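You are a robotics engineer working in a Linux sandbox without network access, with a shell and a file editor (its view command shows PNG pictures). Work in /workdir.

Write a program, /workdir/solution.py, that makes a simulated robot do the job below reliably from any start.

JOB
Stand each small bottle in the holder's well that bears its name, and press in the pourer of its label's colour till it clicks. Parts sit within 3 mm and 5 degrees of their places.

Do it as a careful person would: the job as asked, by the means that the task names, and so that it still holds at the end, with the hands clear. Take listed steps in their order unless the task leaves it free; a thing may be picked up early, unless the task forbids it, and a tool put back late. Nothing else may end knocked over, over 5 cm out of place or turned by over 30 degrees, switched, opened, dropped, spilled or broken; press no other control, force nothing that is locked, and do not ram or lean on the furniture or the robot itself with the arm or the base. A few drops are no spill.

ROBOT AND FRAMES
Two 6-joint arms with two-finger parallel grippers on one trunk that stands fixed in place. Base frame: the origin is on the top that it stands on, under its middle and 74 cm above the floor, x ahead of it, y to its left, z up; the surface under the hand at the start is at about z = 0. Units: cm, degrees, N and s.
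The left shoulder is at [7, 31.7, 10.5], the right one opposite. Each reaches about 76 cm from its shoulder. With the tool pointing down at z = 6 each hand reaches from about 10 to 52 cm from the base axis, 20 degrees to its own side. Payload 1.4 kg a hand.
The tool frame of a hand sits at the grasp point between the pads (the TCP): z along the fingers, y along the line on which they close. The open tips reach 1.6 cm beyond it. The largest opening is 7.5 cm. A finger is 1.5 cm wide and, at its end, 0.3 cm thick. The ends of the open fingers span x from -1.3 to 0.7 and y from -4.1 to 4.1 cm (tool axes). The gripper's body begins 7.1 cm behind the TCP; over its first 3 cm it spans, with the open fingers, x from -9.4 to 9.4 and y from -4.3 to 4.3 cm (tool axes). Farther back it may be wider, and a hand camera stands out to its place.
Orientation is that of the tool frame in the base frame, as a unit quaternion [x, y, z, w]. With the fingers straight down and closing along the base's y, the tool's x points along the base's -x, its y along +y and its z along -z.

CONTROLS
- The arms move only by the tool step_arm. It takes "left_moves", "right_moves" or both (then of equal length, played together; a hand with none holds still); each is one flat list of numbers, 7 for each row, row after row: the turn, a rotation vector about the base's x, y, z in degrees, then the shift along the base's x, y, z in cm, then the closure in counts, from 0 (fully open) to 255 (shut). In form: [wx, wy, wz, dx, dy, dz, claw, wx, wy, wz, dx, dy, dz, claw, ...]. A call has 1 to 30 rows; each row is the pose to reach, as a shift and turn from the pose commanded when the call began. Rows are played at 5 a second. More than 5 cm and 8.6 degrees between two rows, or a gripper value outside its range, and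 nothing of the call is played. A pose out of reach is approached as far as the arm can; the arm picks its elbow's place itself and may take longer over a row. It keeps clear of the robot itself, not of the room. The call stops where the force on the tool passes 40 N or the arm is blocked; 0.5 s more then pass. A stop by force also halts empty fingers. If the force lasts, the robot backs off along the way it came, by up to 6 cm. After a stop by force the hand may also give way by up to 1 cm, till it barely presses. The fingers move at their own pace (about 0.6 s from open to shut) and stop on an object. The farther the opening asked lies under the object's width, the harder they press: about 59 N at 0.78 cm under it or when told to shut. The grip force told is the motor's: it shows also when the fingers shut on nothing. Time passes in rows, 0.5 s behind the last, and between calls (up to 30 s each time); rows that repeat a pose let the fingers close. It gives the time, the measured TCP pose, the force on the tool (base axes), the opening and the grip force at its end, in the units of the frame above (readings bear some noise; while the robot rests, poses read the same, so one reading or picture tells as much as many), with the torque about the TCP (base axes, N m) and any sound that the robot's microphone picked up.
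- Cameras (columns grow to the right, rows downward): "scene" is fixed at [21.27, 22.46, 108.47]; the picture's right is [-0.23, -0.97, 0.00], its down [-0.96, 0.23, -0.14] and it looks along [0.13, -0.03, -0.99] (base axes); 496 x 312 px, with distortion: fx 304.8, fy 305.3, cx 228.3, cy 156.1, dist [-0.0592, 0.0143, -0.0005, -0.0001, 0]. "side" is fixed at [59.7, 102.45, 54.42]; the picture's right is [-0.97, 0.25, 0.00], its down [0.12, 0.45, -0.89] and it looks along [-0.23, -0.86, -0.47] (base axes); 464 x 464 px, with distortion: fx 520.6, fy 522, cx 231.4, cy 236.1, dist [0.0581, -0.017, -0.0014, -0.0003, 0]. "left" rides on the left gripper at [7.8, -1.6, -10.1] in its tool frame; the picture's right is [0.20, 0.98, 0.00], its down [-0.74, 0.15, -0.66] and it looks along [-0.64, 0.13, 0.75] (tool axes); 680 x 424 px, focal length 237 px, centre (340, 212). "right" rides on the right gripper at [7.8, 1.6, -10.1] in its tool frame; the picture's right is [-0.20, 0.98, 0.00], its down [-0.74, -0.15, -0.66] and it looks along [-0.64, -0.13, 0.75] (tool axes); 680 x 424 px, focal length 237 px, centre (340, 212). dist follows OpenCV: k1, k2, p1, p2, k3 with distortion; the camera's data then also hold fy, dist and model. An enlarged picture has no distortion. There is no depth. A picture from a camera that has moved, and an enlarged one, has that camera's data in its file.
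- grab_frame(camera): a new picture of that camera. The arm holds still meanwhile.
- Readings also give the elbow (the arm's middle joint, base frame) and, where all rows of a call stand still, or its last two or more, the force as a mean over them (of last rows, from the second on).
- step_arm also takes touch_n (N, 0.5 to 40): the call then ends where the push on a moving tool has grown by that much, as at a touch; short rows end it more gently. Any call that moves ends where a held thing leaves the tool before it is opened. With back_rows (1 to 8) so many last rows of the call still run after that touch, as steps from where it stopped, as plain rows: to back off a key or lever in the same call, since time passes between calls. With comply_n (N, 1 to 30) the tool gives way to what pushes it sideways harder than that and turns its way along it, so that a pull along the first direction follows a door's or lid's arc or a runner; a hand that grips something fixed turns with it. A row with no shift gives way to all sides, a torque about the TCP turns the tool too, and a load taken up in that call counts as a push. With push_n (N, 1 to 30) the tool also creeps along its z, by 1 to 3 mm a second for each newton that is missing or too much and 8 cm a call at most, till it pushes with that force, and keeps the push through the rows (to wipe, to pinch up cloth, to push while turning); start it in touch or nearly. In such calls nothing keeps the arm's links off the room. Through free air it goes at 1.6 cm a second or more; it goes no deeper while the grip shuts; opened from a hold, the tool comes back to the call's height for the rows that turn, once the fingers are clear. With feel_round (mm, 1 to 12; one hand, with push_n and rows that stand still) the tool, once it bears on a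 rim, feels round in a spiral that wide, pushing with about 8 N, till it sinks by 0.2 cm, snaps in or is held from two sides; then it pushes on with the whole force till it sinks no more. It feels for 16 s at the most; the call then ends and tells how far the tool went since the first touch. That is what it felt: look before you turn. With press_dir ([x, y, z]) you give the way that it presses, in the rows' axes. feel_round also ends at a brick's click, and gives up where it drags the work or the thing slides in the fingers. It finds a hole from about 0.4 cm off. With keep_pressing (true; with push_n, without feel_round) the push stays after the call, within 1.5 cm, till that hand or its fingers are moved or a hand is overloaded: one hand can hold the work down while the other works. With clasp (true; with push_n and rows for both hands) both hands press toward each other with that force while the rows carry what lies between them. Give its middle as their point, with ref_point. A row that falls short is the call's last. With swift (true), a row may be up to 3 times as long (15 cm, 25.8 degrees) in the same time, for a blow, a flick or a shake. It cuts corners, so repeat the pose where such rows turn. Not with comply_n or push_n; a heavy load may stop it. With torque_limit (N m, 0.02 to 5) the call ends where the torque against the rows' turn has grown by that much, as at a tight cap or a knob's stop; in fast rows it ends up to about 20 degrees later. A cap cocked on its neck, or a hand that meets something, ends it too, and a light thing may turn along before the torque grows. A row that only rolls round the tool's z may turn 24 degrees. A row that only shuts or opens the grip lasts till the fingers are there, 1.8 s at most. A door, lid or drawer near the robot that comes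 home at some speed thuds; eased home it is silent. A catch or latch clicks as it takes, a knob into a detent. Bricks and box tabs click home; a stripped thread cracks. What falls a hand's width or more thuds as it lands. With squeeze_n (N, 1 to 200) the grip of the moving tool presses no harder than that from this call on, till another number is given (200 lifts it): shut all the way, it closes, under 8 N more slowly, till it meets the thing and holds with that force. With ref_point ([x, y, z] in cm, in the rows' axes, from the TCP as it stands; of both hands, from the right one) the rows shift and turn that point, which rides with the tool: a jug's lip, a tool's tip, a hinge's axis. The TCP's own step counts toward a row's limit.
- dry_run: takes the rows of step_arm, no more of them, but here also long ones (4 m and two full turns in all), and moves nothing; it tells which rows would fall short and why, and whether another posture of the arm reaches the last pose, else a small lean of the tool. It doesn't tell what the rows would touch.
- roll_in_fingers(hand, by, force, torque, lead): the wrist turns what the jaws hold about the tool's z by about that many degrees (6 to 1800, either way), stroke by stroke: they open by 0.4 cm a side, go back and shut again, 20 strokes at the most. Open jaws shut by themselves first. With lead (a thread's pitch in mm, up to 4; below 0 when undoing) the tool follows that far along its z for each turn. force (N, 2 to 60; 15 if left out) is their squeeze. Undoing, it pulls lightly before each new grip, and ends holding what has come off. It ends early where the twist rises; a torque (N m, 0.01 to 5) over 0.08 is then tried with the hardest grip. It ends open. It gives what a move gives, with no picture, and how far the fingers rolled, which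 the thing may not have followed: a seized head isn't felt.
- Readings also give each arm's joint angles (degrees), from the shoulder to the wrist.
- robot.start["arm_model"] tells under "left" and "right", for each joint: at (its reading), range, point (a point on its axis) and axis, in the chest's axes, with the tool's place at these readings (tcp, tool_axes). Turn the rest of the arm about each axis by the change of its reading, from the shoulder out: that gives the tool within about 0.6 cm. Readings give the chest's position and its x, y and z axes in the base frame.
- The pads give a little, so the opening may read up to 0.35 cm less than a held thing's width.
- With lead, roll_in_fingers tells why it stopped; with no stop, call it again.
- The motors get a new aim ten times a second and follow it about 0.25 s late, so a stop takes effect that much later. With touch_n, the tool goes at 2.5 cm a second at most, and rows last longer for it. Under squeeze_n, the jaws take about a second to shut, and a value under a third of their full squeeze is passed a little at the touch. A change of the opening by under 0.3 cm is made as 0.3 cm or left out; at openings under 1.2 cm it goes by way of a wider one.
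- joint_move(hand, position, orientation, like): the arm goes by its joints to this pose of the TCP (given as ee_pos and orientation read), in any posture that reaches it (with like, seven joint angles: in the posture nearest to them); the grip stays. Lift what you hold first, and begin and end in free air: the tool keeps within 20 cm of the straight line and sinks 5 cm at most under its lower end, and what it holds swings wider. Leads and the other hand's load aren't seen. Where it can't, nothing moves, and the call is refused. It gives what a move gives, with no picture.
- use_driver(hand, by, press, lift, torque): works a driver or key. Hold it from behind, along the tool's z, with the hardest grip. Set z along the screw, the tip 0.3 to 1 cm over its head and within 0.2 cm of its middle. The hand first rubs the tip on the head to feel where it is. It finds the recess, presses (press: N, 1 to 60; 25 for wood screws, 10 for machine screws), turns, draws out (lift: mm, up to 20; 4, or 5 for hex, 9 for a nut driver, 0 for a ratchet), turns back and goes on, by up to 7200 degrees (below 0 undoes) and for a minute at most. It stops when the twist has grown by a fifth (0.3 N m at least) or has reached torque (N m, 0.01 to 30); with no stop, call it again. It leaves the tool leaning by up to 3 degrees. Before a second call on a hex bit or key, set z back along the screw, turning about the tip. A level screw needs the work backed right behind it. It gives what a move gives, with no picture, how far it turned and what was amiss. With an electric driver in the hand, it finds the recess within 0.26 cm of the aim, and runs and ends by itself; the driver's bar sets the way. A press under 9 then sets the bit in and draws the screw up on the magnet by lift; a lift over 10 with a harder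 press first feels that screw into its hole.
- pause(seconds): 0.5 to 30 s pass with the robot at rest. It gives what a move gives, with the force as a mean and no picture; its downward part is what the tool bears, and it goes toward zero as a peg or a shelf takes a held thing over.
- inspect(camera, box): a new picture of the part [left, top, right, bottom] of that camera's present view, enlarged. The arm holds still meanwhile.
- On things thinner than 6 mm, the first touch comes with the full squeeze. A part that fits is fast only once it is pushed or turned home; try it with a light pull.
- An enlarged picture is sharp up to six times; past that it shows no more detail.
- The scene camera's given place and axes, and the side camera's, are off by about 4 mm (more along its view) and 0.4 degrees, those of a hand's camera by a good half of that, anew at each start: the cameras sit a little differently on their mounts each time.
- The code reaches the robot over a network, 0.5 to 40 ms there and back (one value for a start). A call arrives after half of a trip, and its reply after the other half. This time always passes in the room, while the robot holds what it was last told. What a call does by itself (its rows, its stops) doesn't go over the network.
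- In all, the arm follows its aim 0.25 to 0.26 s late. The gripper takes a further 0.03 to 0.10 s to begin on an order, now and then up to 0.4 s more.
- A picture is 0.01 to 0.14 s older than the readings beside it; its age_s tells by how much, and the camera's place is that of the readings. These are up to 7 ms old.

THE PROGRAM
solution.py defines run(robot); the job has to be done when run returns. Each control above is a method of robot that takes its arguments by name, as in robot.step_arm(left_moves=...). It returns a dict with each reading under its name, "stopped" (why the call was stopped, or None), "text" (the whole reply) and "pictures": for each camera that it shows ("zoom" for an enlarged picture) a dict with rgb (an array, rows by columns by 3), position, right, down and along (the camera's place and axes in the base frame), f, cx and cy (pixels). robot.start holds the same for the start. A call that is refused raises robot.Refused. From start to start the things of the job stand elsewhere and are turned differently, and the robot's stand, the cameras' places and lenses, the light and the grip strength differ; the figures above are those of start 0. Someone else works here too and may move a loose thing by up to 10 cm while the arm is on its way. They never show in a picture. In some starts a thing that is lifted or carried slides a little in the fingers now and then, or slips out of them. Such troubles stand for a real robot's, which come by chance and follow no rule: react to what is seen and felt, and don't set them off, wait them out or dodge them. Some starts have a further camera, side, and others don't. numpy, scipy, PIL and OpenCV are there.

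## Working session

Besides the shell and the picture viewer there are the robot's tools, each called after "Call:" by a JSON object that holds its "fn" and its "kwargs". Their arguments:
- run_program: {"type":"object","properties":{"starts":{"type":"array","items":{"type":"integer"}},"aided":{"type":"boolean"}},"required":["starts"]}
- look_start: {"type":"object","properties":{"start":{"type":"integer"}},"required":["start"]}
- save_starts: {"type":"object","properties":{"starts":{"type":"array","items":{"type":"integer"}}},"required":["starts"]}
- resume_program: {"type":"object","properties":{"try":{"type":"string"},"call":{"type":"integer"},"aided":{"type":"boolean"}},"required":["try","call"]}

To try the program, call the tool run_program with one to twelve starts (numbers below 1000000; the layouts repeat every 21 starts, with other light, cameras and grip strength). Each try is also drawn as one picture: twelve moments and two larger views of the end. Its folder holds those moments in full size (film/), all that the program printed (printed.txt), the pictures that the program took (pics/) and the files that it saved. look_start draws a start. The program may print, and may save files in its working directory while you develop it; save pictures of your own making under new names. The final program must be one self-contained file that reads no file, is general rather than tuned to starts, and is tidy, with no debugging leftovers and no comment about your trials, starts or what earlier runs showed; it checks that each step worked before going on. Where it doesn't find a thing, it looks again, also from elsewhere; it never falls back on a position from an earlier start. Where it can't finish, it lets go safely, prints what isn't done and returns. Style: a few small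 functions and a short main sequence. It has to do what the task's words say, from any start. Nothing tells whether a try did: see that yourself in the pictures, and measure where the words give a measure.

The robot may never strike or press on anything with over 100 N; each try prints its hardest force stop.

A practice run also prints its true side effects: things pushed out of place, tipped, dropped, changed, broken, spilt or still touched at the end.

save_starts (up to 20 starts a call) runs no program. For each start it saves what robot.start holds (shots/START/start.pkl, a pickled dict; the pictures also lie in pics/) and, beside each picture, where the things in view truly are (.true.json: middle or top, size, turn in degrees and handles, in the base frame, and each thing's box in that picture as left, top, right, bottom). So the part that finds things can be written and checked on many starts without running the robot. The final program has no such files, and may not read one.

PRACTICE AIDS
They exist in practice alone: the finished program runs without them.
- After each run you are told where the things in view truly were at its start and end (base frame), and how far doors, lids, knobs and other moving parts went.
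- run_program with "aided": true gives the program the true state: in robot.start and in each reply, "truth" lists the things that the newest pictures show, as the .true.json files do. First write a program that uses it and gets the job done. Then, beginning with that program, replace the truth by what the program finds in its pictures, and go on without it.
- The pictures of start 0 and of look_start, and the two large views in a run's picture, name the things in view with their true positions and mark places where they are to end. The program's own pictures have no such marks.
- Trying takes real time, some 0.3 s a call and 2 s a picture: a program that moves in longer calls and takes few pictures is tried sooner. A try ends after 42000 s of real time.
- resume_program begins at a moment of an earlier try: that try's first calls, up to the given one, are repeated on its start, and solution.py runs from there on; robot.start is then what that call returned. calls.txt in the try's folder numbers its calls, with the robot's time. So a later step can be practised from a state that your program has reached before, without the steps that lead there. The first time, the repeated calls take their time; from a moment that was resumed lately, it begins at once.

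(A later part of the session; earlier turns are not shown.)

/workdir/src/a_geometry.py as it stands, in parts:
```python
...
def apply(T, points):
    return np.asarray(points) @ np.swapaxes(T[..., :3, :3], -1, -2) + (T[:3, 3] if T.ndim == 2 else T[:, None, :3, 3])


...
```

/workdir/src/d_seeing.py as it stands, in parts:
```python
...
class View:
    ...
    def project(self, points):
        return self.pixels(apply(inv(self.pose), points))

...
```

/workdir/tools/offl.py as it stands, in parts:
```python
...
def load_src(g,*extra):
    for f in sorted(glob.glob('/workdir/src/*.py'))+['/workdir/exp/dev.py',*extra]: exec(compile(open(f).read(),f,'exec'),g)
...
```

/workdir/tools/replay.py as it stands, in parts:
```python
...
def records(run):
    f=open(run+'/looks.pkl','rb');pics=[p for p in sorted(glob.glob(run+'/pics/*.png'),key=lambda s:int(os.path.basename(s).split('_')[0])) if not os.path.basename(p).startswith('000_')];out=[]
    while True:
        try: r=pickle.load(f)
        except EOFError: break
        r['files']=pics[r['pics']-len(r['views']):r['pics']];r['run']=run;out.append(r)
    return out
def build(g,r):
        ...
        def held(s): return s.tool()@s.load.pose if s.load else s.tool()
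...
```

```bash
cd /workdir; cat > exp/t26.py <<'E'
from tools.offl import *
from tools.replay import *
load_src(globals());G=globals()
pick={44:(51,68,77),47:(80,88),48:(61,125),50:(560,),51:(128,138),52:(248,),53:(146,163,265)};ims=[];tops=[]
for s,ids in pick.items():
  R={r['id']:r for r in records(f'runs/029_start{s}')}
  for i in ids:
    a,vs,sp=build(G,R[i+1] if i+1 in R and len(R[i+1]['views'])==3 else R[i]);c=vs[1].project(apply(a.held(),(0,0,.3))).astype(int)
    im=(vs[1].rgb[...,::-1]*255).astype(np.uint8);im=cv2.getRectSubPix(im,(210,330),(float(c[0]),float(c[1])));ims.append(im)
    c=vs[2].project(apply(a.held(),(0,0,.3)));k=vs[2].f[0]/1800;im=cv2.getRectSubPix((vs[2].rgb[...,::-1]*255).astype(np.uint8),(int(160*k),int(160*k)),(float(c[0]),float(c[1])));ims[-1]=np.vstack([ims[-1],cv2.resize(im,(210,210),interpolation=cv2.INTER_CUBIC)])
cv2.imwrite('v/m.png',np.vstack([np.hstack(ims[:7]),np.hstack(ims[7:])]))
E
python3 - < exp/t26.py
```

```text
(no output)
```

View /workdir/v/m.png

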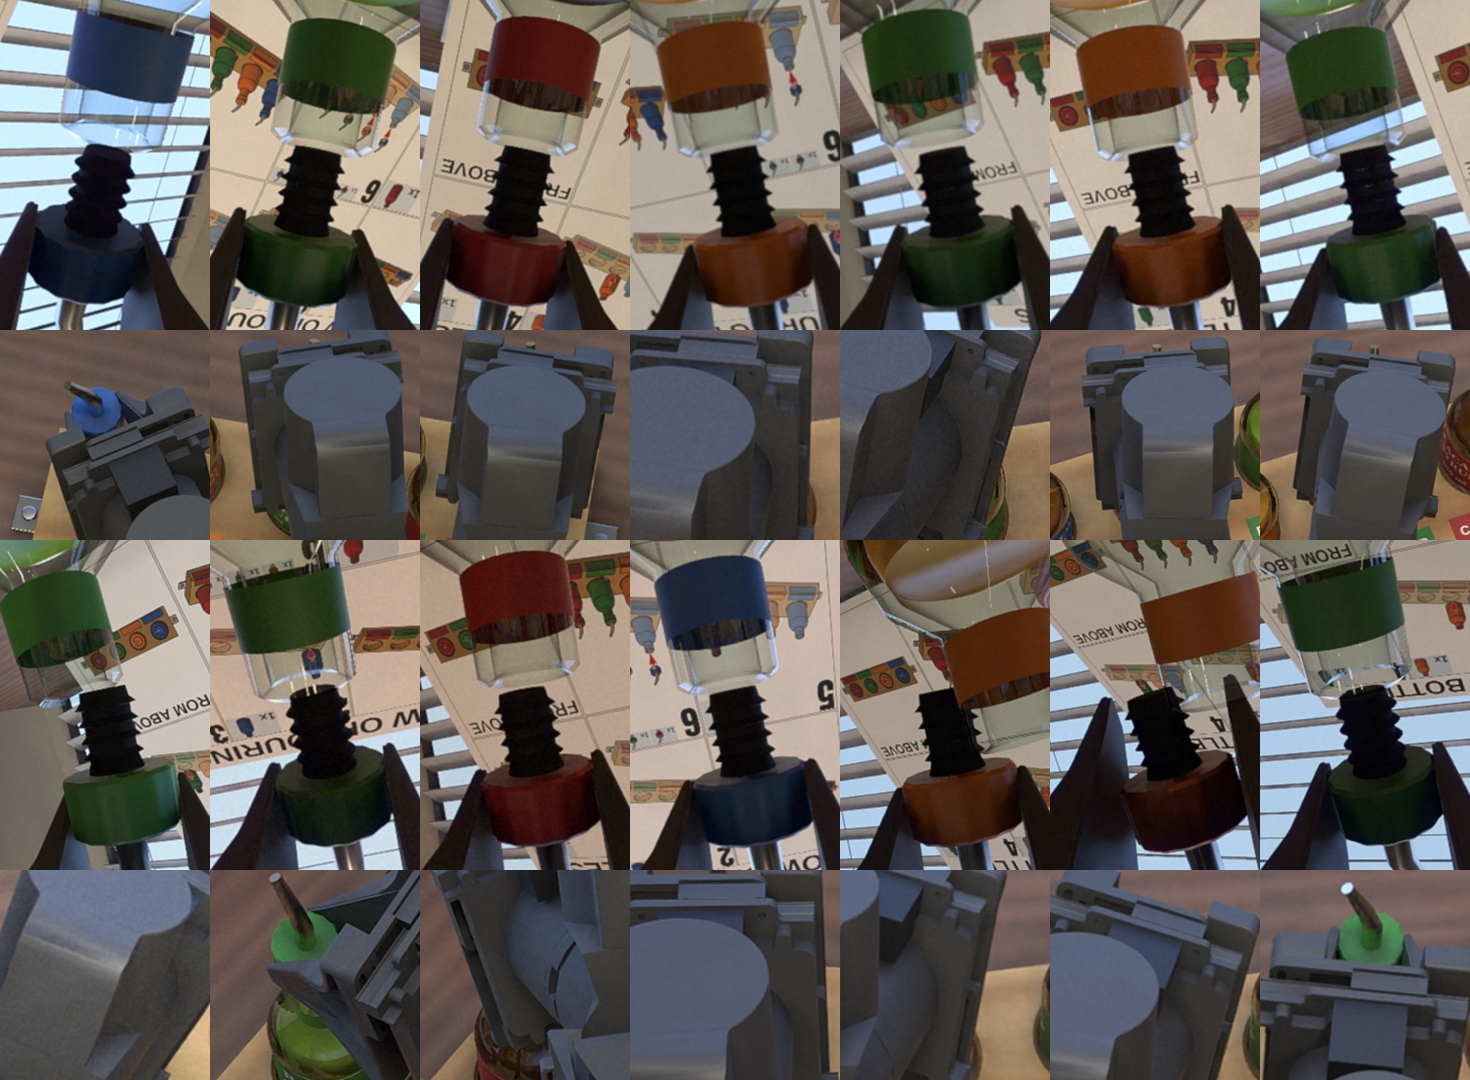

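```bash
cd /workdir; wc -l src/*.py; cat src/a_geometry.py src/b_things.py
```

```text
   88 src/a_geometry.py
   96 src/b_things.py
  278 src/c_arm.py
  270 src/d_seeing.py
  115 src/e_looking.py
   94 src/f_bench.py
  236 src/g_moves.py
  166 src/h_job.py
 1343 total
"""Stand four bottles in their named wells and press a pourer of the same colour into each.

Lengths are in cm and angles in degrees. A pose is a 4 x 4 matrix in the base frame.
"""
import itertools
from collections import Counter, namedtuple
from contextlib import suppress
from dataclasses import dataclass

import cv2
import numpy as np
from numpy.linalg import inv, norm
from scipy.optimize import least_squares
from scipy.sparse.csgraph import dijkstra
from scipy.spatial.transform import Rotation

COLOURS = ("blue", "orange", "green", "red")  # in the leaflet's order
WELLS = (-12.75, -4.25, 4.25, 12.75)
HOLDER_TOP, WELL_FLOOR, WELL_RADIUS = 3.4, 1.0, 2.8
BLOCK_TOP = 2.8
MOUTH = 11.8  # above the bottle's foot
CORK, COLLAR = 2.0, 2.75  # the cork's length and the collar's middle, from the cork's end
UP = np.array([0.0, 0.0, 1.0])
RANDOM = np.random.default_rng(0)


class Setback(Exception):
    """A step did not work out; it can be tried anew after another look."""


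class NoWay(Setback):
    """A step cannot be begun as things stand; nothing has been touched."""


# ---------------------------------------------------------------- geometry

def pose(place=(0, 0, 0), turn=(0, 0, 0)):
    """A pose from a place and a rotation vector or matrix."""
    T = np.eye(4)
    T[:3, 3] = place
    T[:3, :3] = turn if np.ndim(turn) == 2 else cv2.Rodrigues(np.radians(np.array(turn, float)))[0]
    return T


def apply(T, points):
    return np.asarray(points) @ np.swapaxes(T[..., :3, :3], -1, -2) + (T[:3, 3] if T.ndim == 2 else T[:, None, :3, 3])


def nudged(T, change):
    """T, shifted by change[:3] and turned about its own origin by change[3:]."""
    return pose(T[:3, 3] + change[:3], change[3:]) @ pose(turn=T[:3, :3])


def gap(A, B):
    """The change that takes pose A to pose B."""
    return np.r_[B[:3, 3] - A[:3, 3], Rotation.from_matrix(B[:3, :3] @ A[:3, :3].T).as_rotvec(degrees=True)]


def raised(T, height):
    return pose(height * UP) @ T


def aligned(T, goal):
    """The pose with goal's place and axis that is turned least from T."""
    return pose(goal[:3, 3], Rotation.align_vectors([goal[:3, 2]], [T[:3, 2]])[0].as_matrix() @ T[:3, :3])


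def unit(v):
    return v / (norm(v, axis=-1, keepdims=True) + 1e-9)


def tilt(T):
    return np.degrees(np.arccos(np.clip(T[2, 2], -1, 1)))


def ramp(x, low, high):
    return np.clip((x - low) / (high - low), 0, 1)


def ring(radius, z, x=0.0, corners=32):
    a = (np.arange(corners) + 0.5) * 2 * np.pi / corners
    return np.c_[x + radius * np.cos(a), radius * np.sin(a), np.full(corners, z)]


def cuboid(xs, ys, zs):
    return np.array(list(itertools.product(xs, ys, zs)), float)


# ---------------------------------------------------------------- things

@dataclass(eq=False)
class Thing:
    kind: str
    pose: np.ndarray
    colour: object = None  # for the holder, the colours of its four name labels
    votes: object = 0  # for a pourer, what speaks for each turn of its spout, in steps of 10 degrees

    def __str__(self):
        return f"{self.colour} {self.kind}"

    def middle(self):
        return apply(self.pose, MIDDLES.get(self.kind, 0) * UP)


SEAT = pose((MOUTH - CORK) * UP)  # of a pourer, in its bottle's frame
LYING = pose((-COLLAR, 0, 1.5), (0, 90, 0))  # a pourer on the table
TABLE = Thing("level", pose())
CROWD = Thing("level", pose(MOUTH * UP))  # above it, nothing is in the way that has yet to be found


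def outlines(thing):
    """The convex patches that a thing shows: corners, shade, 1 if that is inside, else -1, and any roughness."""
    c = thing.colour
    if thing.kind == "bottle":
        return [(np.r_[ring(2.73, 2.5), ring(2.73, 6.85)], c, 1), (ring(2.73, 6.85), c, -1),
                (np.r_[ring(1.28, 9.52), ring(1.28, 10.8)], c, 1), (ring(1.28, 10.8), c, -1)]
    if thing.kind == "pourer":
        return [(np.r_[ring(1.4, 2.0), ring(1.515, 2.1), ring(1.515, 3.4), ring(1.4, 3.5)], c, 1, 0.05),
                (np.r_[ring(0.58, 0.0), ring(0.615, 0.25), ring(0.615, CORK)], "dark", 1)]
    if thing.kind == "block":
        return [(cuboid((-10, 10), (-2.5, 2.5), (0, BLOCK_TOP)), "slate", 1)]
    if thing.kind == "fingers":
        return [(FINGER * [1, side, 1], "slate", 1) for side in (-1, 1)]
    if thing.kind == "leaflet":
        return [(np.array([[x, y, z] for x in (-21, 21) for y, z in ((0, 0.3), (15.1, 26.5))]), "paper", 1)]
    patches = []
    for x, label, ends in zip(WELLS, c, ((-17.5, -8.5), (-8.5, 0), (0, 8.5), (8.5, 17.5))):
        patches += [(cuboid((x - 3.6, x + 3.6), (-5.7, -3.6), [HOLDER_TOP]), label, 1),
                    (cuboid(ends, (-6, 4), [HOLDER_TOP]), "wood", 1),
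                    (ring(WELL_RADIUS, HOLDER_TOP - 0.25, x), "wood", -1)]
    return patches


def moved(thing, change):
    """A thing's pose after a shift and a turn about its middle."""
    middle = pose(MIDDLES.get(thing.kind, 0) * UP)
    return nudged(thing.pose @ middle, change) @ inv(middle)


MIDDLES = {"pourer": COLLAR, "bottle": 6}
FINGER = np.array([(0.6, 3.76, 1.5), (0.6, 4, 1.45), (0.65, 4.41, -1), (-0.8, 3.76, 1.2), (-4.15, 3.76, -3.5)])
SPOUT = np.c_[[0, 0, 0.08, 0.22, 0.38, 0.55, 0.85, 1.12, 1.36], np.zeros(9), np.linspace(4.1, 7.7, 9)]
SPOUT_RADII = np.linspace(0.42, 0.26, 9)[:, None]
RESTS = ((1.5, 90), (2.65, 68), (3.65, 0), (4.6, 90), (13.6, 0), (15, 0))  # a pourer's collar height and tilt
BALLS = {  # x, y, z, radius: stand-ins for a carried thing
    "bottle": np.array([[0, 0, 6.5, 2.9], [0, 0, 3, 2.9], [0, 0, 10.7, 1.5]]
                       + [[*p, 0.8] for p in ring(2.0, 0.8, corners=8)]),
    "pourer": np.array([[0, 0, 0.7, 0.75], [0, 0, COLLAR, 1.5], [0, 0, 4.7, 0.6], [0.5, 0, 6.3, 0.6],
                        [1.3, 0, 7.6, 0.5]])}


def solid(local, middle, half):
    """Distance of points from a box (three half sizes) or an upright cylinder (radius, half height)."""
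    d = np.abs(local - middle)
    if len(half) == 2:
        d = np.stack([np.hypot(d[..., 0], d[..., 1]), d[..., 2]], -1)
    d = d - half
    return norm(np.maximum(d, 0), axis=-1) + np.minimum(d.max(-1), 0)


def distance(thing, points):
    """Distance of points from a thing's surface."""
    p = apply(inv(thing.pose), points)
    if thing.kind == "bottle":
        return np.min([solid(p, (0, 0, 4.2), (2.75, 4.2)), solid(p, (0, 0, 8.6), (2.0, 0.4)),
                       solid(p, (0, 0, 10), (1.3, 1.8))], axis=0)
    if thing.kind == "pourer":
        return np.min([solid(p, (0, 0, 1), (0.77, 1)), solid(p, (0, 0, COLLAR), (1.5, 0.75))]
                      + [norm(p - point, axis=-1) - 0.45 for point in SPOUT[::2]], axis=0)
    if thing.kind == "block":
        return solid(p, (0, 0, 1.4), (10, 2.5, 1.4))
    if thing.kind == "leaflet":
        return np.minimum(solid(apply(pose(turn=(30, 0, 0)), p), (0, 10, 15), (21.5, 10.3, 16)), 16 - p[..., 1])
    if thing.kind == "level":
        return p[..., 2]
    if thing.kind == "pole":
        return np.minimum(solid(p, (0, 0, 5), (4.8, 5)), solid(p, (-1.5, 0, 50), (3.5, 50)))
    if thing.kind == "arm":
        return solid(p, (18, 0, 25), (28, 7, 25))
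    off_well = np.hypot(np.abs(np.abs(p[..., 0]) - 8.5) - 4.25, p[..., 1])
    hollow = np.minimum(WELL_RADIUS - off_well, p[..., 2] - WELL_FLOOR)
    return np.maximum(solid(p, (0, -1, 0), (17.5, 5, HOLDER_TOP)), hollow)
```

```bash
cd /workdir; cat src/c_arm.py src/d_seeing.py
```

```text
# ---------------------------------------------------------------- the arm

# Joints: swivel, shoulder, elbow, wrist pitch, wrist yaw, roll. At zero the forearm is level and the tool
# points down. For each: its axis and its place in the link before it.
JOINTS = ((2, (0, 0, 0)), (1, (2, 0, 0)), (1, (0, 0, 26.4)), (1, (24.5, 0, 6)), (0, (0, 0, -7.4)), (2, (0, 0, 0)))
TOOL = pose((-4.4, 0, -16.63), (0, 180, 0))
LOWEST, HIGHEST = np.array([-146, -70, -68, -160, -86, -116]), np.array([146, 110, 75, -4, 86, 116])
SWEEP = np.array([0.6, 0.6, 0.5, 0.35, 0.3, 0.2])  # cm that the hand goes for each degree of a joint
SOFTNESS = 32.8 / np.array([80, 80, 80, 10, 10, 10])  # degrees of yield for each N cm of work per degree
PROBES = np.r_[np.zeros((1, 6)), np.eye(6)]  # each joint turned by a degree
FULL_OPENING = 7.5


def link_poses(base, q):
    """Poses of the six links and the tool, for one set of joint angles or many."""
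    q, T, poses = np.radians(q), base, []
    for (axis, place), angle in zip(JOINTS, q.T):
        step = np.tile(pose(place), q.shape[:-1] + (1, 1))
        i, j = (axis + 1) % 3, (axis + 2) % 3
        step[..., i, i] = step[..., j, j] = np.cos(angle)
        step[..., j, i], step[..., i, j] = np.sin(angle), -np.sin(angle)
        T = T @ step
        poses.append(T)
    return poses + [T @ TOOL]


def joint_angles(base, tool):
    """Joint angles for one tool pose or many; nan where it is too far."""
    W = inv(base) @ tool @ inv(TOOL)
    x, y, z = W[..., :3, 3].T
    swivel = np.arctan2(y, x)
    c, s = np.cos(swivel)[..., None], np.sin(swivel)[..., None]
    ahead, across = c * W[..., 0, :3] + s * W[..., 1, :3], c * W[..., 1, :3] - s * W[..., 0, :3]
    pitch = np.arctan2(ahead[..., 2], W[..., 2, 2])
    r, h = np.hypot(x, y) - 2 + 7.4 * np.sin(pitch), z + 7.4 * np.cos(pitch)
    upper, fore, span = 26.4, np.hypot(24.5, 6), np.hypot(r, h)
    with np.errstate(invalid="ignore"):
        shoulder = np.arctan2(r, h) - np.arccos((upper ** 2 + span ** 2 - fore ** 2) / (2 * upper * span))
        elbow = np.arccos((span ** 2 - upper ** 2 - fore ** 2) / (2 * upper * fore)) - np.arctan2(24.5, 6)
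    return np.degrees(np.stack([swivel, shoulder, elbow, pitch - shoulder - elbow,
                                -np.arcsin(np.clip(across[..., 2], -1, 1)),
                                np.arctan2(across[..., 0], across[..., 1])], -1))


def slack(q):
    """Degrees that are left to the nearest end of a joint's range."""
    return np.nan_to_num(np.minimum(q - LOWEST, HIGHEST - q).min(-1), nan=-99)


def hand_balls(opening, lens):
    """Balls (x, y, z, radius) that fill the hand, with more to spare the farther they are from the tips."""
    balls = [(x, side * (opening / 2 + r), z, r) for side in (-1, 1) for z, r, xs in (
        (1.45, 0.15, (-0.55, 0.55)), (0.3, 0.28, (-1.7, -0.6, 0.45)), (-1.2, 0.48, (-3, -1.4, 0.25)),
        (-3, 0.72, (-4.4, -2.2, 0)), (-5, 1.0, (-6.2, -3.2, -0.3)), (-6.4, 1.15, (-8.3, -5.7, -3, -0.4))) for x in xs]
    balls += [(*p, 1.5) for p in cuboid((-8, -5.5, -3, -0.5), (-3, 0, 3), [-8.4])]
    balls += [(-4.4, 0, z, 3.1) for z in (-11.5, -14.5, -17)]
    balls += [(x, lens[1, 3] * x / 8, -11.3, r) for x, r in ((1.5, 0.8), (4, 0.8), (6.5, 0.8), (8.8, 1.6))]
    balls = np.array(balls)
    balls[:, 3] += 0.08 * (1.45 - balls[:, 2])
    return balls


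LINK_BALLS = [np.array([(0, 0, -7, 5.5), (1, 0, 0, 5.5)]), np.array([(0, 0, z, 4.2) for z in (6, 11, 16, 21, 26)]),
              np.array([(x, 0, 6, 4.2) for x in (3, 8, 13, 18, 24)]), np.array([(4, 0, -3, 4.0), (6.8, 0, -7.4, 5.0)])]


class Arm:
    """One arm, with what is known of its errors. Its joint angles are those that the motors read."""

    def __init__(self, robot, hand):
        self.robot, self.hand, self.side = robot, hand, 1 if hand == "right" else -1
        start = robot.start
        self.base = pose(np.array(start["chest position"]) + [*start["arm_model"][hand]["point"][0][:2], 0])
        self.errors = np.zeros(15)  # of the joints' zeros, of the base's place and of the hand's pose
        self.drift = np.eye(4)  # what the last look has shown beyond these
        self.lag = np.outer([-1, 1], [0.25, 0.8, 0.8, 0.6, 0.65, 0.7])  # aim less reading, falling and rising
        self.claw, self.load, self.burden = 0, None, 0.0
        self.clicks = []  # where the hand was at each click
        self.read(start)
        self.aim = self.q.copy()
        self.lens = inv(self.tool()) @ View(start["pictures"][hand]).pose

    def read(self, reply):
        a = reply[self.hand + "_joint angles"]
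        q = np.array([self.side * a[0], a[1], a[3] - 90, a[4] - 90, self.side * (90 - a[5]), -self.side * a[6]])
        places = link_poses(self.base, q + PROBES)[-1][:, :3, 3]
        self.q = q + (reply[self.hand + "_ee_pos"] - places[0]) @ np.linalg.pinv(places[1:] - places[0])
        self.opening = reply[self.hand + "_opening"]
        self.force = np.array(reply.get(self.hand + "_mean force", reply[self.hand + "_contact_force"]))
        self.reply = reply
        if any(sound in str(reply.get("heard")) for sound in ("snap", "click")):
            self.clicks.append(self.tool()[:3, 3])

    def tool(self, q=None):
        """Where the tool truly is, or would be at the joint angles q."""
        e = self.errors
        q = self.q if q is None else q
        return link_poses(pose(e[6:9]) @ self.base, q + e[:6])[-1] @ pose(e[9:12], e[12:]) @ self.drift

    def solve(self, tool):
        e = self.errors
        return joint_angles(pose(e[6:9]) @ self.base, tool @ inv(pose(e[9:12], e[12:]) @ self.drift)) - e[:6]

    def rooms(self, qs, things, opening, load=None):
        """For each set of joint angles: the room in the joints' ranges, round the hand, and to each thing."""
        fit = slack(qs) > -3
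        rooms = np.full((len(qs), len(things) + 2), -9.0)
        if fit.any():
            links = link_poses(pose(self.errors[6:9]) @ self.base, qs[fit] + self.errors[:6])
            tool, balls = self.tool(qs[fit]), hand_balls(opening, self.lens)
            if load:
                balls = np.r_[balls, np.c_[apply(load.pose, BALLS[load.kind][:, :3]), BALLS[load.kind][:, 3]]]
            groups = [*zip(links, LINK_BALLS), (tool, balls)]
            points = np.hstack([apply(T, group[:, :3]) for T, group in groups])
            radii = np.concatenate([group[:, 3] for _, group in groups])
            own, hand = slice(0, 7), slice(-len(balls), None)
            apart = norm(points[:, hand, None] - points[:, None, own], axis=-1) - radii[own]
            rooms[fit] = np.transpose([slack(qs[fit]) + 2, (apart.min(2) - radii[hand]).min(1)]
                                      + [(distance(thing, points[:, 4:]) - radii[4:]).min(1) for thing in things])
        return rooms

    def clearance(self, qs, things, opening):
        return self.rooms(qs, things, opening).min(1)

    def give(self, q):
        """How far each joint yields to what bears down on the tool."""
        heights = link_poses(self.base, q + PROBES)[-1][:, 2, 3]
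        return self.burden * (heights[0] - heights[1:]) * SOFTNESS

    def play(self, aims):
        """Send one row for each set of joint angles."""
        for first in range(0, len(aims), 30):
            batch = np.array(aims[first:first + 30])
            origin = link_poses(self.base, self.aim)[-1]
            rows = [[*g[3:], *g[:3], self.claw] for g in (gap(origin, T) for T in link_poses(self.base, batch)[-1])]
            try:
                self.read(self.robot.step_arm(**{self.hand + "_moves": np.ravel(rows).tolist()}))
            except self.robot.Refused as refusal:
                raise Setback(f"a move was refused: {refusal}") from None
            self.aim = batch[-1]
            if self.reply["stopped"]:
                self.aim = self.q.copy()
                raise Setback(f"the arm was stopped: {self.reply['stopped']}")

    def follow(self, path, speed=3.5):
        """Go through the joint angles of a path at up to speed cm a row, leading each joint by its friction."""
        path = np.vstack([self.q, path])
        lead, aims = np.clip(self.aim - self.q + self.give(self.q), *self.lag), [self.aim]
        for before, q in zip(path, path[1:]):
            lead = np.where(q - before > 0.01, self.lag[1], np.where(q - before < -0.01, self.lag[0], lead))
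            aims += steps(aims[-1], q + lead - self.give(q))
        aims = np.clip(aims, LOWEST - 2, HIGHEST + 2)
        tools = link_poses(self.base, aims)[-1]
        lengths = [max(norm(g[:3]) / speed, norm(g[3:]) / (2 * speed), 1e-6) for g in map(gap, tools, tools[1:])]
        done = np.r_[0, np.cumsum(lengths)]
        pace = np.minimum(1, 0.4 * np.minimum(np.arange(1, done[-1] + 3), np.arange(1, done[-1] + 3)[::-1]))
        marks = np.cumsum(pace) * done[-1] / pace.sum()
        self.play(list(np.array([np.interp(marks, done, joint) for joint in aims.T]).T) + [aims[-1]])
        self.learn(path[-1] - path[max(len(path) - 4, 0)], 0.6)

    def learn(self, change, rate):
        """Note how far the joints that have just made a change trail their aims."""
        way = (change > 0).astype(int)
        trail = np.clip(self.aim - self.q + self.give(self.q), -2, 2)
        news = rate * (np.abs(change) > 0.05) * (trail - self.lag[way, range(6)])
        self.lag += np.where(way == [[0], [1]], news, -0.5 * news)

    def held(self, q=None):
        """The pose of the load, or of the tool if there is none."""
        return self.tool(q) @ self.load.pose if self.load else self.tool(q)

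    def settle(self, goal, within=0.1, tries=6, learning=0.6):
        """Bring the load or the tool to a pose close by. Each joint that moves adds scatter, so few are used."""
        choices = np.array(list(itertools.product((0, 1), repeat=6)))[:, None]
        for _ in range(tries):
            misses = np.array([gap(T, goal) for T in self.held(self.q + PROBES)]) * [1, 1, 0.6, 0.05, 0.05, 0.02]
            slopes = (misses[0] - misses[1:]).T * choices
            changes = np.linalg.pinv(slopes, 0.003) @ misses[0]
            left = misses[0] - (slopes @ changes[..., None])[..., 0]
            best = ((left ** 2).sum(1) + 0.025 * (slopes ** 2).sum((1, 2)) + 2e-4 * (changes ** 2).sum(1)).argmin()
            if norm(misses[0]) < within or not best:
                break
            change = changes[best]
            aim = self.q + change + np.where(change < 0, *self.lag) - self.give(self.q)
            aim = np.where(choices[best, 0], aim, self.aim)
            self.play(steps(self.aim, aim, 6) + [aim])
            self.learn(change, learning)

    def glide(self, tool, speed=1.5):
        """Move the tool along a straight line, as far as the arm reaches."""
        path = self.solve(line(self.tool(), tool))[1:]
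        within = np.logical_and.accumulate(slack(path) > -3)
        if within.any():
            self.follow(path[within], speed)

    def bear(self, q, force):
        """Stay at the joint angles q and press straight down with a force."""
        self.burden = -force
        aim = q + self.lag.mean(0) - self.give(q)
        self.play(steps(self.aim, aim) + [aim] * 2)

    def grip(self, opening):
        self.claw = round(255 * (1 - opening / FULL_OPENING))
        self.play([self.aim] * 5)


def steps(start, goal, least=1):
    """Joint angles up to 2 degrees apart that lead to goal."""
    return list(np.linspace(start, goal, int(np.abs(goal - start).max() / 2) + least + 1)[1:])


def line(A, B):
    """Poses about 1 cm apart from A to B."""
    change = gap(A, B)
    count = int(max(norm(change[:3]), norm(change[3:]) / 4)) + 2
    return np.array([nudged(A, share * change) for share in np.linspace(0, 1, count)])


def route(nodes, tolls, scale, joints_of, rooms_of):
    """The cheapest free path from the first node to the second, by way of the others, as joint angles."""
    rooms = rooms_of(joints_of(nodes))
    keep = (rooms.min(1) > 2) | (np.arange(len(nodes)) < 2)
    nodes, tolls, rooms = nodes[keep], tolls[keep], np.minimum(rooms[keep] - 0.3, 1.5)
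    lengths = norm((nodes[:, None] - nodes) * scale, axis=-1) + 3
    cost, paths = lengths * (1 + tolls[:, None] + tolls), {}
    while True:
        before = dijkstra(cost, directed=False, indices=0, return_predecessors=True)[1]
        if before[1] < 0 or len(paths) > 600:
            raise Setback("no free way was found")
        stops = [1]
        while stops[0]:
            stops.insert(0, before[stops[0]])
        legs = list(zip(stops, stops[1:]))
        for a, b in legs:
            if (a, b) not in paths:
                gone = np.linspace(0, lengths[a, b], int(lengths[a, b] / 1.5) + 2)[:, None]
                qs = paths[a, b] = joints_of(nodes[a] + gone / gone[-1] * (nodes[b] - nodes[a]))
                needed = np.minimum(1.5, np.minimum(rooms[a] + gone / 8, rooms[b] + gone[::-1] / 8))
                if (rooms_of(qs) < needed).any() or np.abs(np.diff(qs, axis=0)).max() > 30:
                    cost[a, b] = cost[b, a] = 0
        if all(cost[leg] for leg in legs):
            return np.vstack([paths[leg][1:] for leg in legs])


def travel(arm, goal, things):
    """Take the hand, and a pourer in it, to the joint angles goal, rather over things than between them."""
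    nodes = arm.q + np.clip(RANDOM.uniform(-0.3, 1.3, (500, 1)), 0, 1) * (goal - arm.q)
    nodes += RANDOM.normal([0, -32, -8, -36, 0, 0], [16, 24, 24, 32, 26, 26], (500, 6)) * RANDOM.random((500, 1))
    nodes = np.vstack([arm.q, goal, nodes])
    arm.follow(route(nodes, ramp(arm.tool(nodes)[:, 2, 3], 16, 8), SWEEP, lambda qs: qs,
                     lambda qs: arm.rooms(qs, things, arm.opening, arm.load)))
    arm.drift = np.eye(4)


def carry(arm, goal, things):
    """Take an upright bottle to the tool pose goal, without tipping it and as low as the way allows."""
    def polar(tool):
        foot = (tool @ arm.load.pose)[:3, 3]
        heading = heading_of(arm, foot)
        swing = (np.degrees(np.arctan2(-tool[0, 1], tool[1, 1])) - heading + 180) % 360 - 180
        return np.array([heading, norm((foot - arm.base[:3, 3])[:2]), foot[2], swing])

    def frame(node):
        return pose([*arm.base[:2, 3], 0], node[0] * UP) @ pose((node[1], 0, node[2]), node[3] * UP)

    ends = np.array([polar(arm.tool()), polar(goal)])
    held = inv(frame(ends[1])) @ goal
    nodes = ends[0] + RANDOM.random((600, 1)) * (ends[1] - ends[0]) + RANDOM.normal(0, [12, 8, 0, 15], (600, 4))
    nodes[:, 2] = 2.5 + 16 * RANDOM.random(600) ** 2
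    arm.follow(route(np.vstack([ends, nodes]), np.zeros(602), [0.65, 1, 2, 0.3],
                     lambda nodes: arm.solve(np.array([frame(node) for node in nodes]) @ held),
                     lambda qs: arm.rooms(qs, things, arm.opening, arm.load)), 2.5)
    arm.drift = np.eye(4)


def heading_of(arm, point):
    x, y = (point - arm.base[:3, 3])[:2]
    return np.degrees(np.arctan2(y, x))
# ---------------------------------------------------------------- seeing

HUES = {  # hue, its tolerance, and the saturations between which the shade comes in
    "blue": (221, 25, 0.2, 0.4), "green": (115, 38, 0.15, 0.35), "red": (358, 9, 0.35, 0.55),
    "orange": (23, 7, 0.42, 0.68), "wood": (34, 8, 0.15, 0.3)}


def likeness(rgb, shade):
    """How well each pixel shows a shade, from 0 to 1."""
    h, s, v = cv2.split(cv2.cvtColor(rgb, cv2.COLOR_RGB2HSV))
    if shade == "dark":
        return ramp(v, 0.55, 0.15) * ramp(s * v, 0.12, 0.05)
    if shade == "slate":
        red, _, blue = cv2.split(rgb)
        return ramp((red - blue) / (red + blue + 0.15), 0.14, 0.02) * ramp(v, 0.65, 0.42) * ramp(s * v, 0.2, 0.12)
    if shade == "paper":
        return ramp(v, 0.4, 0.75) * ramp(s, 0.4, 0.25)
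    hue, width, pale, full = HUES[shade]
    like = ramp(np.abs((h - hue + 180) % 360 - 180), width + 7, width) * ramp(s, pale, full) * ramp(v, 0.04, 0.1)
    return like * np.minimum(1.6 * v, 1 + v / 2) if shade == "wood" else like


class View:
    """A picture with its camera."""

    def __init__(self, picture):
        self.rgb = picture["rgb"].astype(np.float32) / 255
        self.size = np.array(self.rgb.shape[1::-1])
        axes = np.array([picture["right"], picture["down"], picture["along"]]).T
        self.pose = pose(picture["position"], Rotation.from_matrix(axes).as_matrix())
        self.f = np.array([picture["f"], picture.get("fy", picture["f"])])
        self.centre = np.array([picture["cx"], picture["cy"]]) - 0.5
        self.bend = picture.get("dist", (0, 0))
        self.on_hand, self.blurred = False, {}

    def pixels(self, local):
        """Pixels of points that are given in the camera's frame."""
        xy = local[..., :2] / np.maximum(local[..., 2:], 0.01)
        r2 = np.minimum((xy ** 2).sum(-1, keepdims=True), 2)
        return self.centre + self.f * xy * (1 + self.bend[0] * r2 + self.bend[1] * r2 ** 2)

    def project(self, points):
        return self.pixels(apply(inv(self.pose), points))

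    def holds(self, uv, margin=0):
        return ((uv >= margin) & (uv <= self.size - 1 - margin)).all(-1)

    def sample(self, uv, blur):
        if blur not in self.blurred:
            self.blurred[blur] = cv2.GaussianBlur(self.rgb, (0, 0), blur)
        return cv2.remap(self.blurred[blur], uv.astype(np.float32), None, cv2.INTER_LINEAR,
                         borderMode=cv2.BORDER_REPLICATE)

    def tint(self, points, shade):
        uv = self.project(points)
        return likeness(self.sample(uv, 1.0), shade) * self.holds(uv)


def find_edges(view, corners, reach, shade, sign, roughness=0.0):
    """Seek a patch's edge within reach cm of its outline; corners are in the camera's frame.

    Gives a function from the corners to the edge's misses, and a weight for each miss.
    """
    uv = view.pixels(corners)
    if corners[:, 2].min() < 1 or (uv.max(0) < 0).any() or (uv.min(0) > view.size).any():
        return None
    a = cv2.convexHull(uv.astype(np.float32), returnPoints=False).ravel()
    b = np.roll(a, -1)
    run = np.cumsum(norm(uv[b] - uv[a], axis=1) + 1e-6)
    marks = np.arange(2, run[-1], max(4, run[-1] / 120))
    k = np.searchsorted(run, marks)
    a, b = a[k], b[k]
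    back = ((run[k] - marks) / (norm(uv[b] - uv[a], axis=1) + 1e-6))[:, None]
    keep = view.holds(uv[a] * back + uv[b] * (1 - back), 4)
    if not keep.any():
        return None
    a, b, back = a[keep], b[keep], back[keep]
    spots, outward = uv[a] * back + uv[b] * (1 - back), sign * unit(uv[b] - uv[a])[:, ::-1] * [1, -1]
    span = reach * view.f[0] / corners[:, 2].mean()
    step = max(1, round(span / 10))
    half = max(2, int(span / step))
    rgb = view.sample(spots[:, None] + step * np.arange(-half - 3, half + 4)[:, None] * outward[:, None], 0.7 * step)
    like = likeness(rgb, shade)
    contrast = norm(rgb[:, 4:-2] - rgb[:, 2:-4], axis=2) / (norm(rgb[:, 3:-3], axis=2) + 0.15)
    score = contrast * np.clip((like[:, :-6] + like[:, 1:-5] - like[:, 5:-1] - like[:, 6:]) / 2, 0, 1)
    best = np.clip((score * np.exp(-0.7 * np.linspace(-1, 1, 2 * half + 1) ** 2)).argmax(1), 1, 2 * half - 1)
    low, peak, high = (contrast[range(len(best)), best + i] for i in (-1, 0, 1))
    shift = best - half + np.clip((high - low) / np.maximum(4 * peak - 2 * low - 2 * high, 1e-6), -1, 1)
    found, scatter = (spots * outward).sum(1) + step * shift, max(0.6, span / 6, span * roughness / reach)

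    def misses(moved):
        uv = view.pixels(moved)
        return (((uv[a] * back + uv[b] * (1 - back)) * outward).sum(1) - found) / scatter

    return misses, ramp(score[range(len(best)), best], 0.01, 0.05)


def fit_outlines(views, things, arrange, spread, reaches):
    """Fit unknowns x, expected within spread of zero, to the things' outlines in the views.

    arrange(x) gives the cameras' poses and the things' poses. Returns x, its covariance and, for each view
    and thing, the share of each patch's outline that was seen where it belongs.
    """
    spread = np.array(spread, float)
    patches = [outlines(thing) for thing in things]
    keys = [(v, t, p) for v in range(len(views)) for t in range(len(things)) for p in range(len(patches[t]))]

    def corners(x, wanted):
        cameras, poses = arrange(x)
        seen_from = [[inv(C) @ T for T in poses] for C in cameras]
        return [apply(seen_from[v][t], patches[t][p][0]) for v, t, p in wanted]

    x, firmness = np.zeros(len(spread)), np.diag(spread ** -2)
    shares = [np.zeros((len(views), len(p))) for p in patches]
    for reach in reaches:
        edges = {(v, t, p): find_edges(views[v], c, reach, *patches[t][p][1:])
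                 for (v, t, p), c in zip(keys, corners(x, keys))}
        edges = {key: edge for key, edge in edges.items() if edge}
        if not edges:
            return x, inv(firmness), shares
        tried = np.array([np.concatenate([misses(c) for (misses, _), c in zip(edges.values(), corners(x + d, edges))])
                          for d in np.r_[np.zeros((1, len(x))), 1e-3 * np.eye(len(x))]])
        miss, slope = tried[0], (tried[1:] - tried[0]).T / 1e-3
        trust, step = np.concatenate([weight for _, weight in edges.values()]), np.zeros(len(x))
        for width in (6, 4, 3, 2, 1.5, 1.5):
            weight = 0.25 * trust / (1 + ((miss + slope @ step) / width) ** 2) ** 2
            firmness = slope.T @ (slope * weight[:, None]) + np.diag(spread ** -2)
            step = -np.linalg.solve(firmness, slope.T @ (weight * miss) + x / spread ** 2)
        x = x + step
    hits = np.split(trust * (np.abs(miss + slope @ step) < 2.5), np.cumsum([len(w) for _, w in edges.values()]))
    for (v, t, p), hit in zip(edges, hits):
        shares[t][v, p] = hit.sum() / max(len(hit), 12)
    return x, inv(firmness), shares


def narrowing(reach, last):
    return np.r_[reach, np.geomspace(reach, last, 6), last]


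def locate(views, thing, spread, reach, last=0.15):
    """Fit one thing's pose, with the cameras where they are; gives the shares of its outlines seen."""
    x, _, shares = fit_outlines(views, [thing], lambda x: ([v.pose for v in views], [moved(thing, x)]),
                                spread, narrowing(reach, last))
    thing.pose = moved(thing, x)
    return shares[0]


GRID = np.stack(np.meshgrid(np.arange(-20, 100.0), np.arange(-90, 90.0), [0.0], indexing="ij"), -1)[:, :, 0]


def scan(views, probes, yaws):
    """The pose on the table at which probes (x, y, z, shade, weight) score best."""
    maps = {(z, shade): sum(view.tint(GRID + z * UP, shade) for view in views)
            for z, shade in {probe[2:4] for probe in probes}}
    best = (-np.inf, None)
    for yaw in yaws:
        turn = pose(turn=yaw * UP)
        score = sum(weight * np.roll(maps[z, shade], -np.rint(apply(turn, (x, y, 0))[:2]).astype(int), (0, 1))
                    for x, y, z, shade, weight in probes)
        if score.max() > best[0]:
            best = (score.max(), pose(GRID.reshape(-1, 3)[score.argmax()]) @ turn)
    return best[1]


def match(views, corners, shade, poses, lid=None):
    """For each pose, how well the views show a patch's shade inside its outline, but for a lid, and not round it."""
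    ways, score = ring(1, 0, corners=12)[:, :2], np.zeros(len(poses))
    for view in views:
        seen = inv(view.pose) @ poses
        middle = apply(seen, [corners.mean(0)])[:, 0]
        shown = np.flatnonzero(view.holds(view.pixels(middle)) & (middle[:, 2] > 5))
        if len(shown):
            uv = view.pixels(apply(seen[shown], corners))
            rim = np.take_along_axis(uv, (ways @ uv.transpose(0, 2, 1)).argmax(2)[..., None], 1)
            inner = np.hstack([rim + share * (uv.mean(1, keepdims=True) - rim) for share in (0.15, 0.35, 0.6)])
            outer = rim + ways * 0.5 * view.f[0] / middle[shown, 2, None, None]
            bare = np.ones(inner.shape[:2])
            if lid is not None:
                bare = (inner @ ways.T > (view.pixels(apply(seen[shown], lid)) @ ways.T).max(1)[:, None]).any(2)
            inside = (likeness(view.sample(inner, 0.7), shade) * bare).sum(1) / np.maximum(bare.sum(1), 12)
            score[shown] += np.maximum(inside - likeness(view.sample(outer, 0.7), shade).mean(1), 0) ** 2
    return score


def spout_match(views, poses):
    """For each pose of a pourer, along how many cm of its spout the views show an edge on both sides."""
    score = 0
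    for view in views:
        local = apply(inv(view.pose) @ poses, SPOUT)
        uv, scale = view.pixels(local), view.f[0] / np.maximum(local[..., 2:], 5)
        along, step, edges = np.gradient(uv, axis=1), max(1, round(0.12 * scale.mean())), []
        for across in (unit(along)[..., ::-1] * [side, -side] for side in (-1, 1)):
            inner, outer = (view.sample(uv + across * (SPOUT_RADII * scale + d), 0.7 * step) for d in (-step, step))
            edges.append(ramp(norm(inner - outer, axis=-1) / (norm(inner + outer, axis=-1) / 2 + 0.15), 0, 0.15))
        score += ((np.min(edges, 0) - 0.4) * view.holds(uv) * norm(along / scale, axis=-1)).sum(1)
    return score


def shifted(T, shifts):
    poses = np.tile(T, (len(shifts), 1, 1))
    poses[:, :3, 3] += shifts
    return poses


def turn_spout(views, pourer):
    """Turn a pourer about its axis till its bent spout lies where these and earlier views show it."""
    poses = pourer.pose @ np.array([pose(turn=spin * UP) for spin in range(0, 360, 10)])
    votes = pourer.votes + spout_match(views, poses)
    best = np.where(apply(poses, SPOUT)[:, -1, 2] > 0.35, votes, -np.inf).argmax()
    pourer.pose, pourer.votes = poses[best], np.roll(votes, -best)


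def likely_places(views, corners, shade, points, count, lid=None):
    """The few points, well apart, about which a patch is seen best."""
    if len(points):
        points = points[np.max([view.tint(points[None] + corners.mean(0), shade)[0] for view in views], 0) > 0.15]
    score = match(views, corners, shade, shifted(pose(), points), lid)
    while count and score.max(initial=0) > 0.05:
        best, count = points[score.argmax()], count - 1
        score[norm(points - best, axis=1) < 3] = 0
        near = best + cuboid(*[np.linspace(-0.75, 0.75, 7)] * 2, [0])
        yield near[match(views, corners, shade, shifted(pose(), near), lid).argmax()]


def spot_bottle(views, colour, places, others):
    """The bottle of this colour that the views show best at one of the places, and how sure that is."""
    found = [(None, 0)]
    label, lid = (patch[0][::2] for patch in outlines(Thing("bottle", pose(), colour))[:2])
    for place in likely_places(views, label, colour, places, 3, lid):
        bottle = Thing("bottle", pose(place), colour)
        if min(distance(other, place + UP * 2) for other in others if other.kind == "holder") < 2:
            bottle.pose[2, 3] = WELL_FLOOR
        shares = locate(views, bottle, (1, 1, 0.01, 0.01, 0.01, 0.01), 1, 0.3)
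        found.append((bottle, (shares[:, 0] ** 2 + shares[:, 0] * shares[:, 2]).sum()))
    return max(found, key=lambda pair: pair[1])


def spot_pourer(views, colour, places, others):
    """The same for a pourer, in any of the ways in which it can rest among the others."""
    found = [(None, 0)]
    collar, cork = (patch[0][::3] for patch in outlines(Thing("pourer", pose(), colour)))
    ball = np.r_[ring(1.3, 0, corners=8), ring(0.9, 0.9, corners=8), ring(0.9, -0.9, corners=8)]
    for height, lean in RESTS:
        points = places + height * UP
        room = np.min([distance(other, points) for other in others], 0)
        points = points[(room > 0.3) & (room < (np.inf if height < 2 else 3))]
        for point in likely_places(views, ball, colour, points, 2):
            poses = np.array([pose(point, yaw * UP) @ pose(turn=(0, lean, 0)) @ pose(-COLLAR * UP, spin * UP)
                              for yaw in range(0, 360, 12 if lean else 360) for spin in range(0, 360, 60)])
            score = match(views, collar, colour, poses) + match(views, cork, "dark", poses)
            pourer = Thing("pourer", poses[(score + 0.1 * spout_match(views, poses)).argmax()], colour)
            shares = locate(views, pourer, (0.5, 0.5, 0.1, 1, 1, 6), 0.6, 0.2)
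            turn_spout(views, pourer)
            filled = [match([view], collar, colour, pourer.pose[None])[0] for view in views]
            found.append((pourer, shares[:, 0] ** 2 @ filled))
    return max(found, key=lambda pair: pair[1])


def spot_block(views, *_):
    """The same for the black block with its row of holes."""
    probes = [(x, y, BLOCK_TOP, "slate", 1) for x in (-9, -5, 0, 5, 9) for y in (-2, 0, 2)]
    probes += [(x, y, BLOCK_TOP, "slate", -1) for x in (-9, -5, 0, 5, 9) for y in (-4, 4)]
    probes += [(x, y, BLOCK_TOP, "slate", -1) for x in (-11.5, 11.5) for y in (-1, 1)]
    block = Thing("block", scan(views, probes, range(0, 180, 4)))
    return block, (locate(views, block, (2, 2, 0.01, 0.01, 0.01, 8), 1.5, 0.3)[:, 0] ** 2).sum()


SPOTTERS = {"bottle": spot_bottle, "pourer": spot_pourer, "block": spot_block}
```

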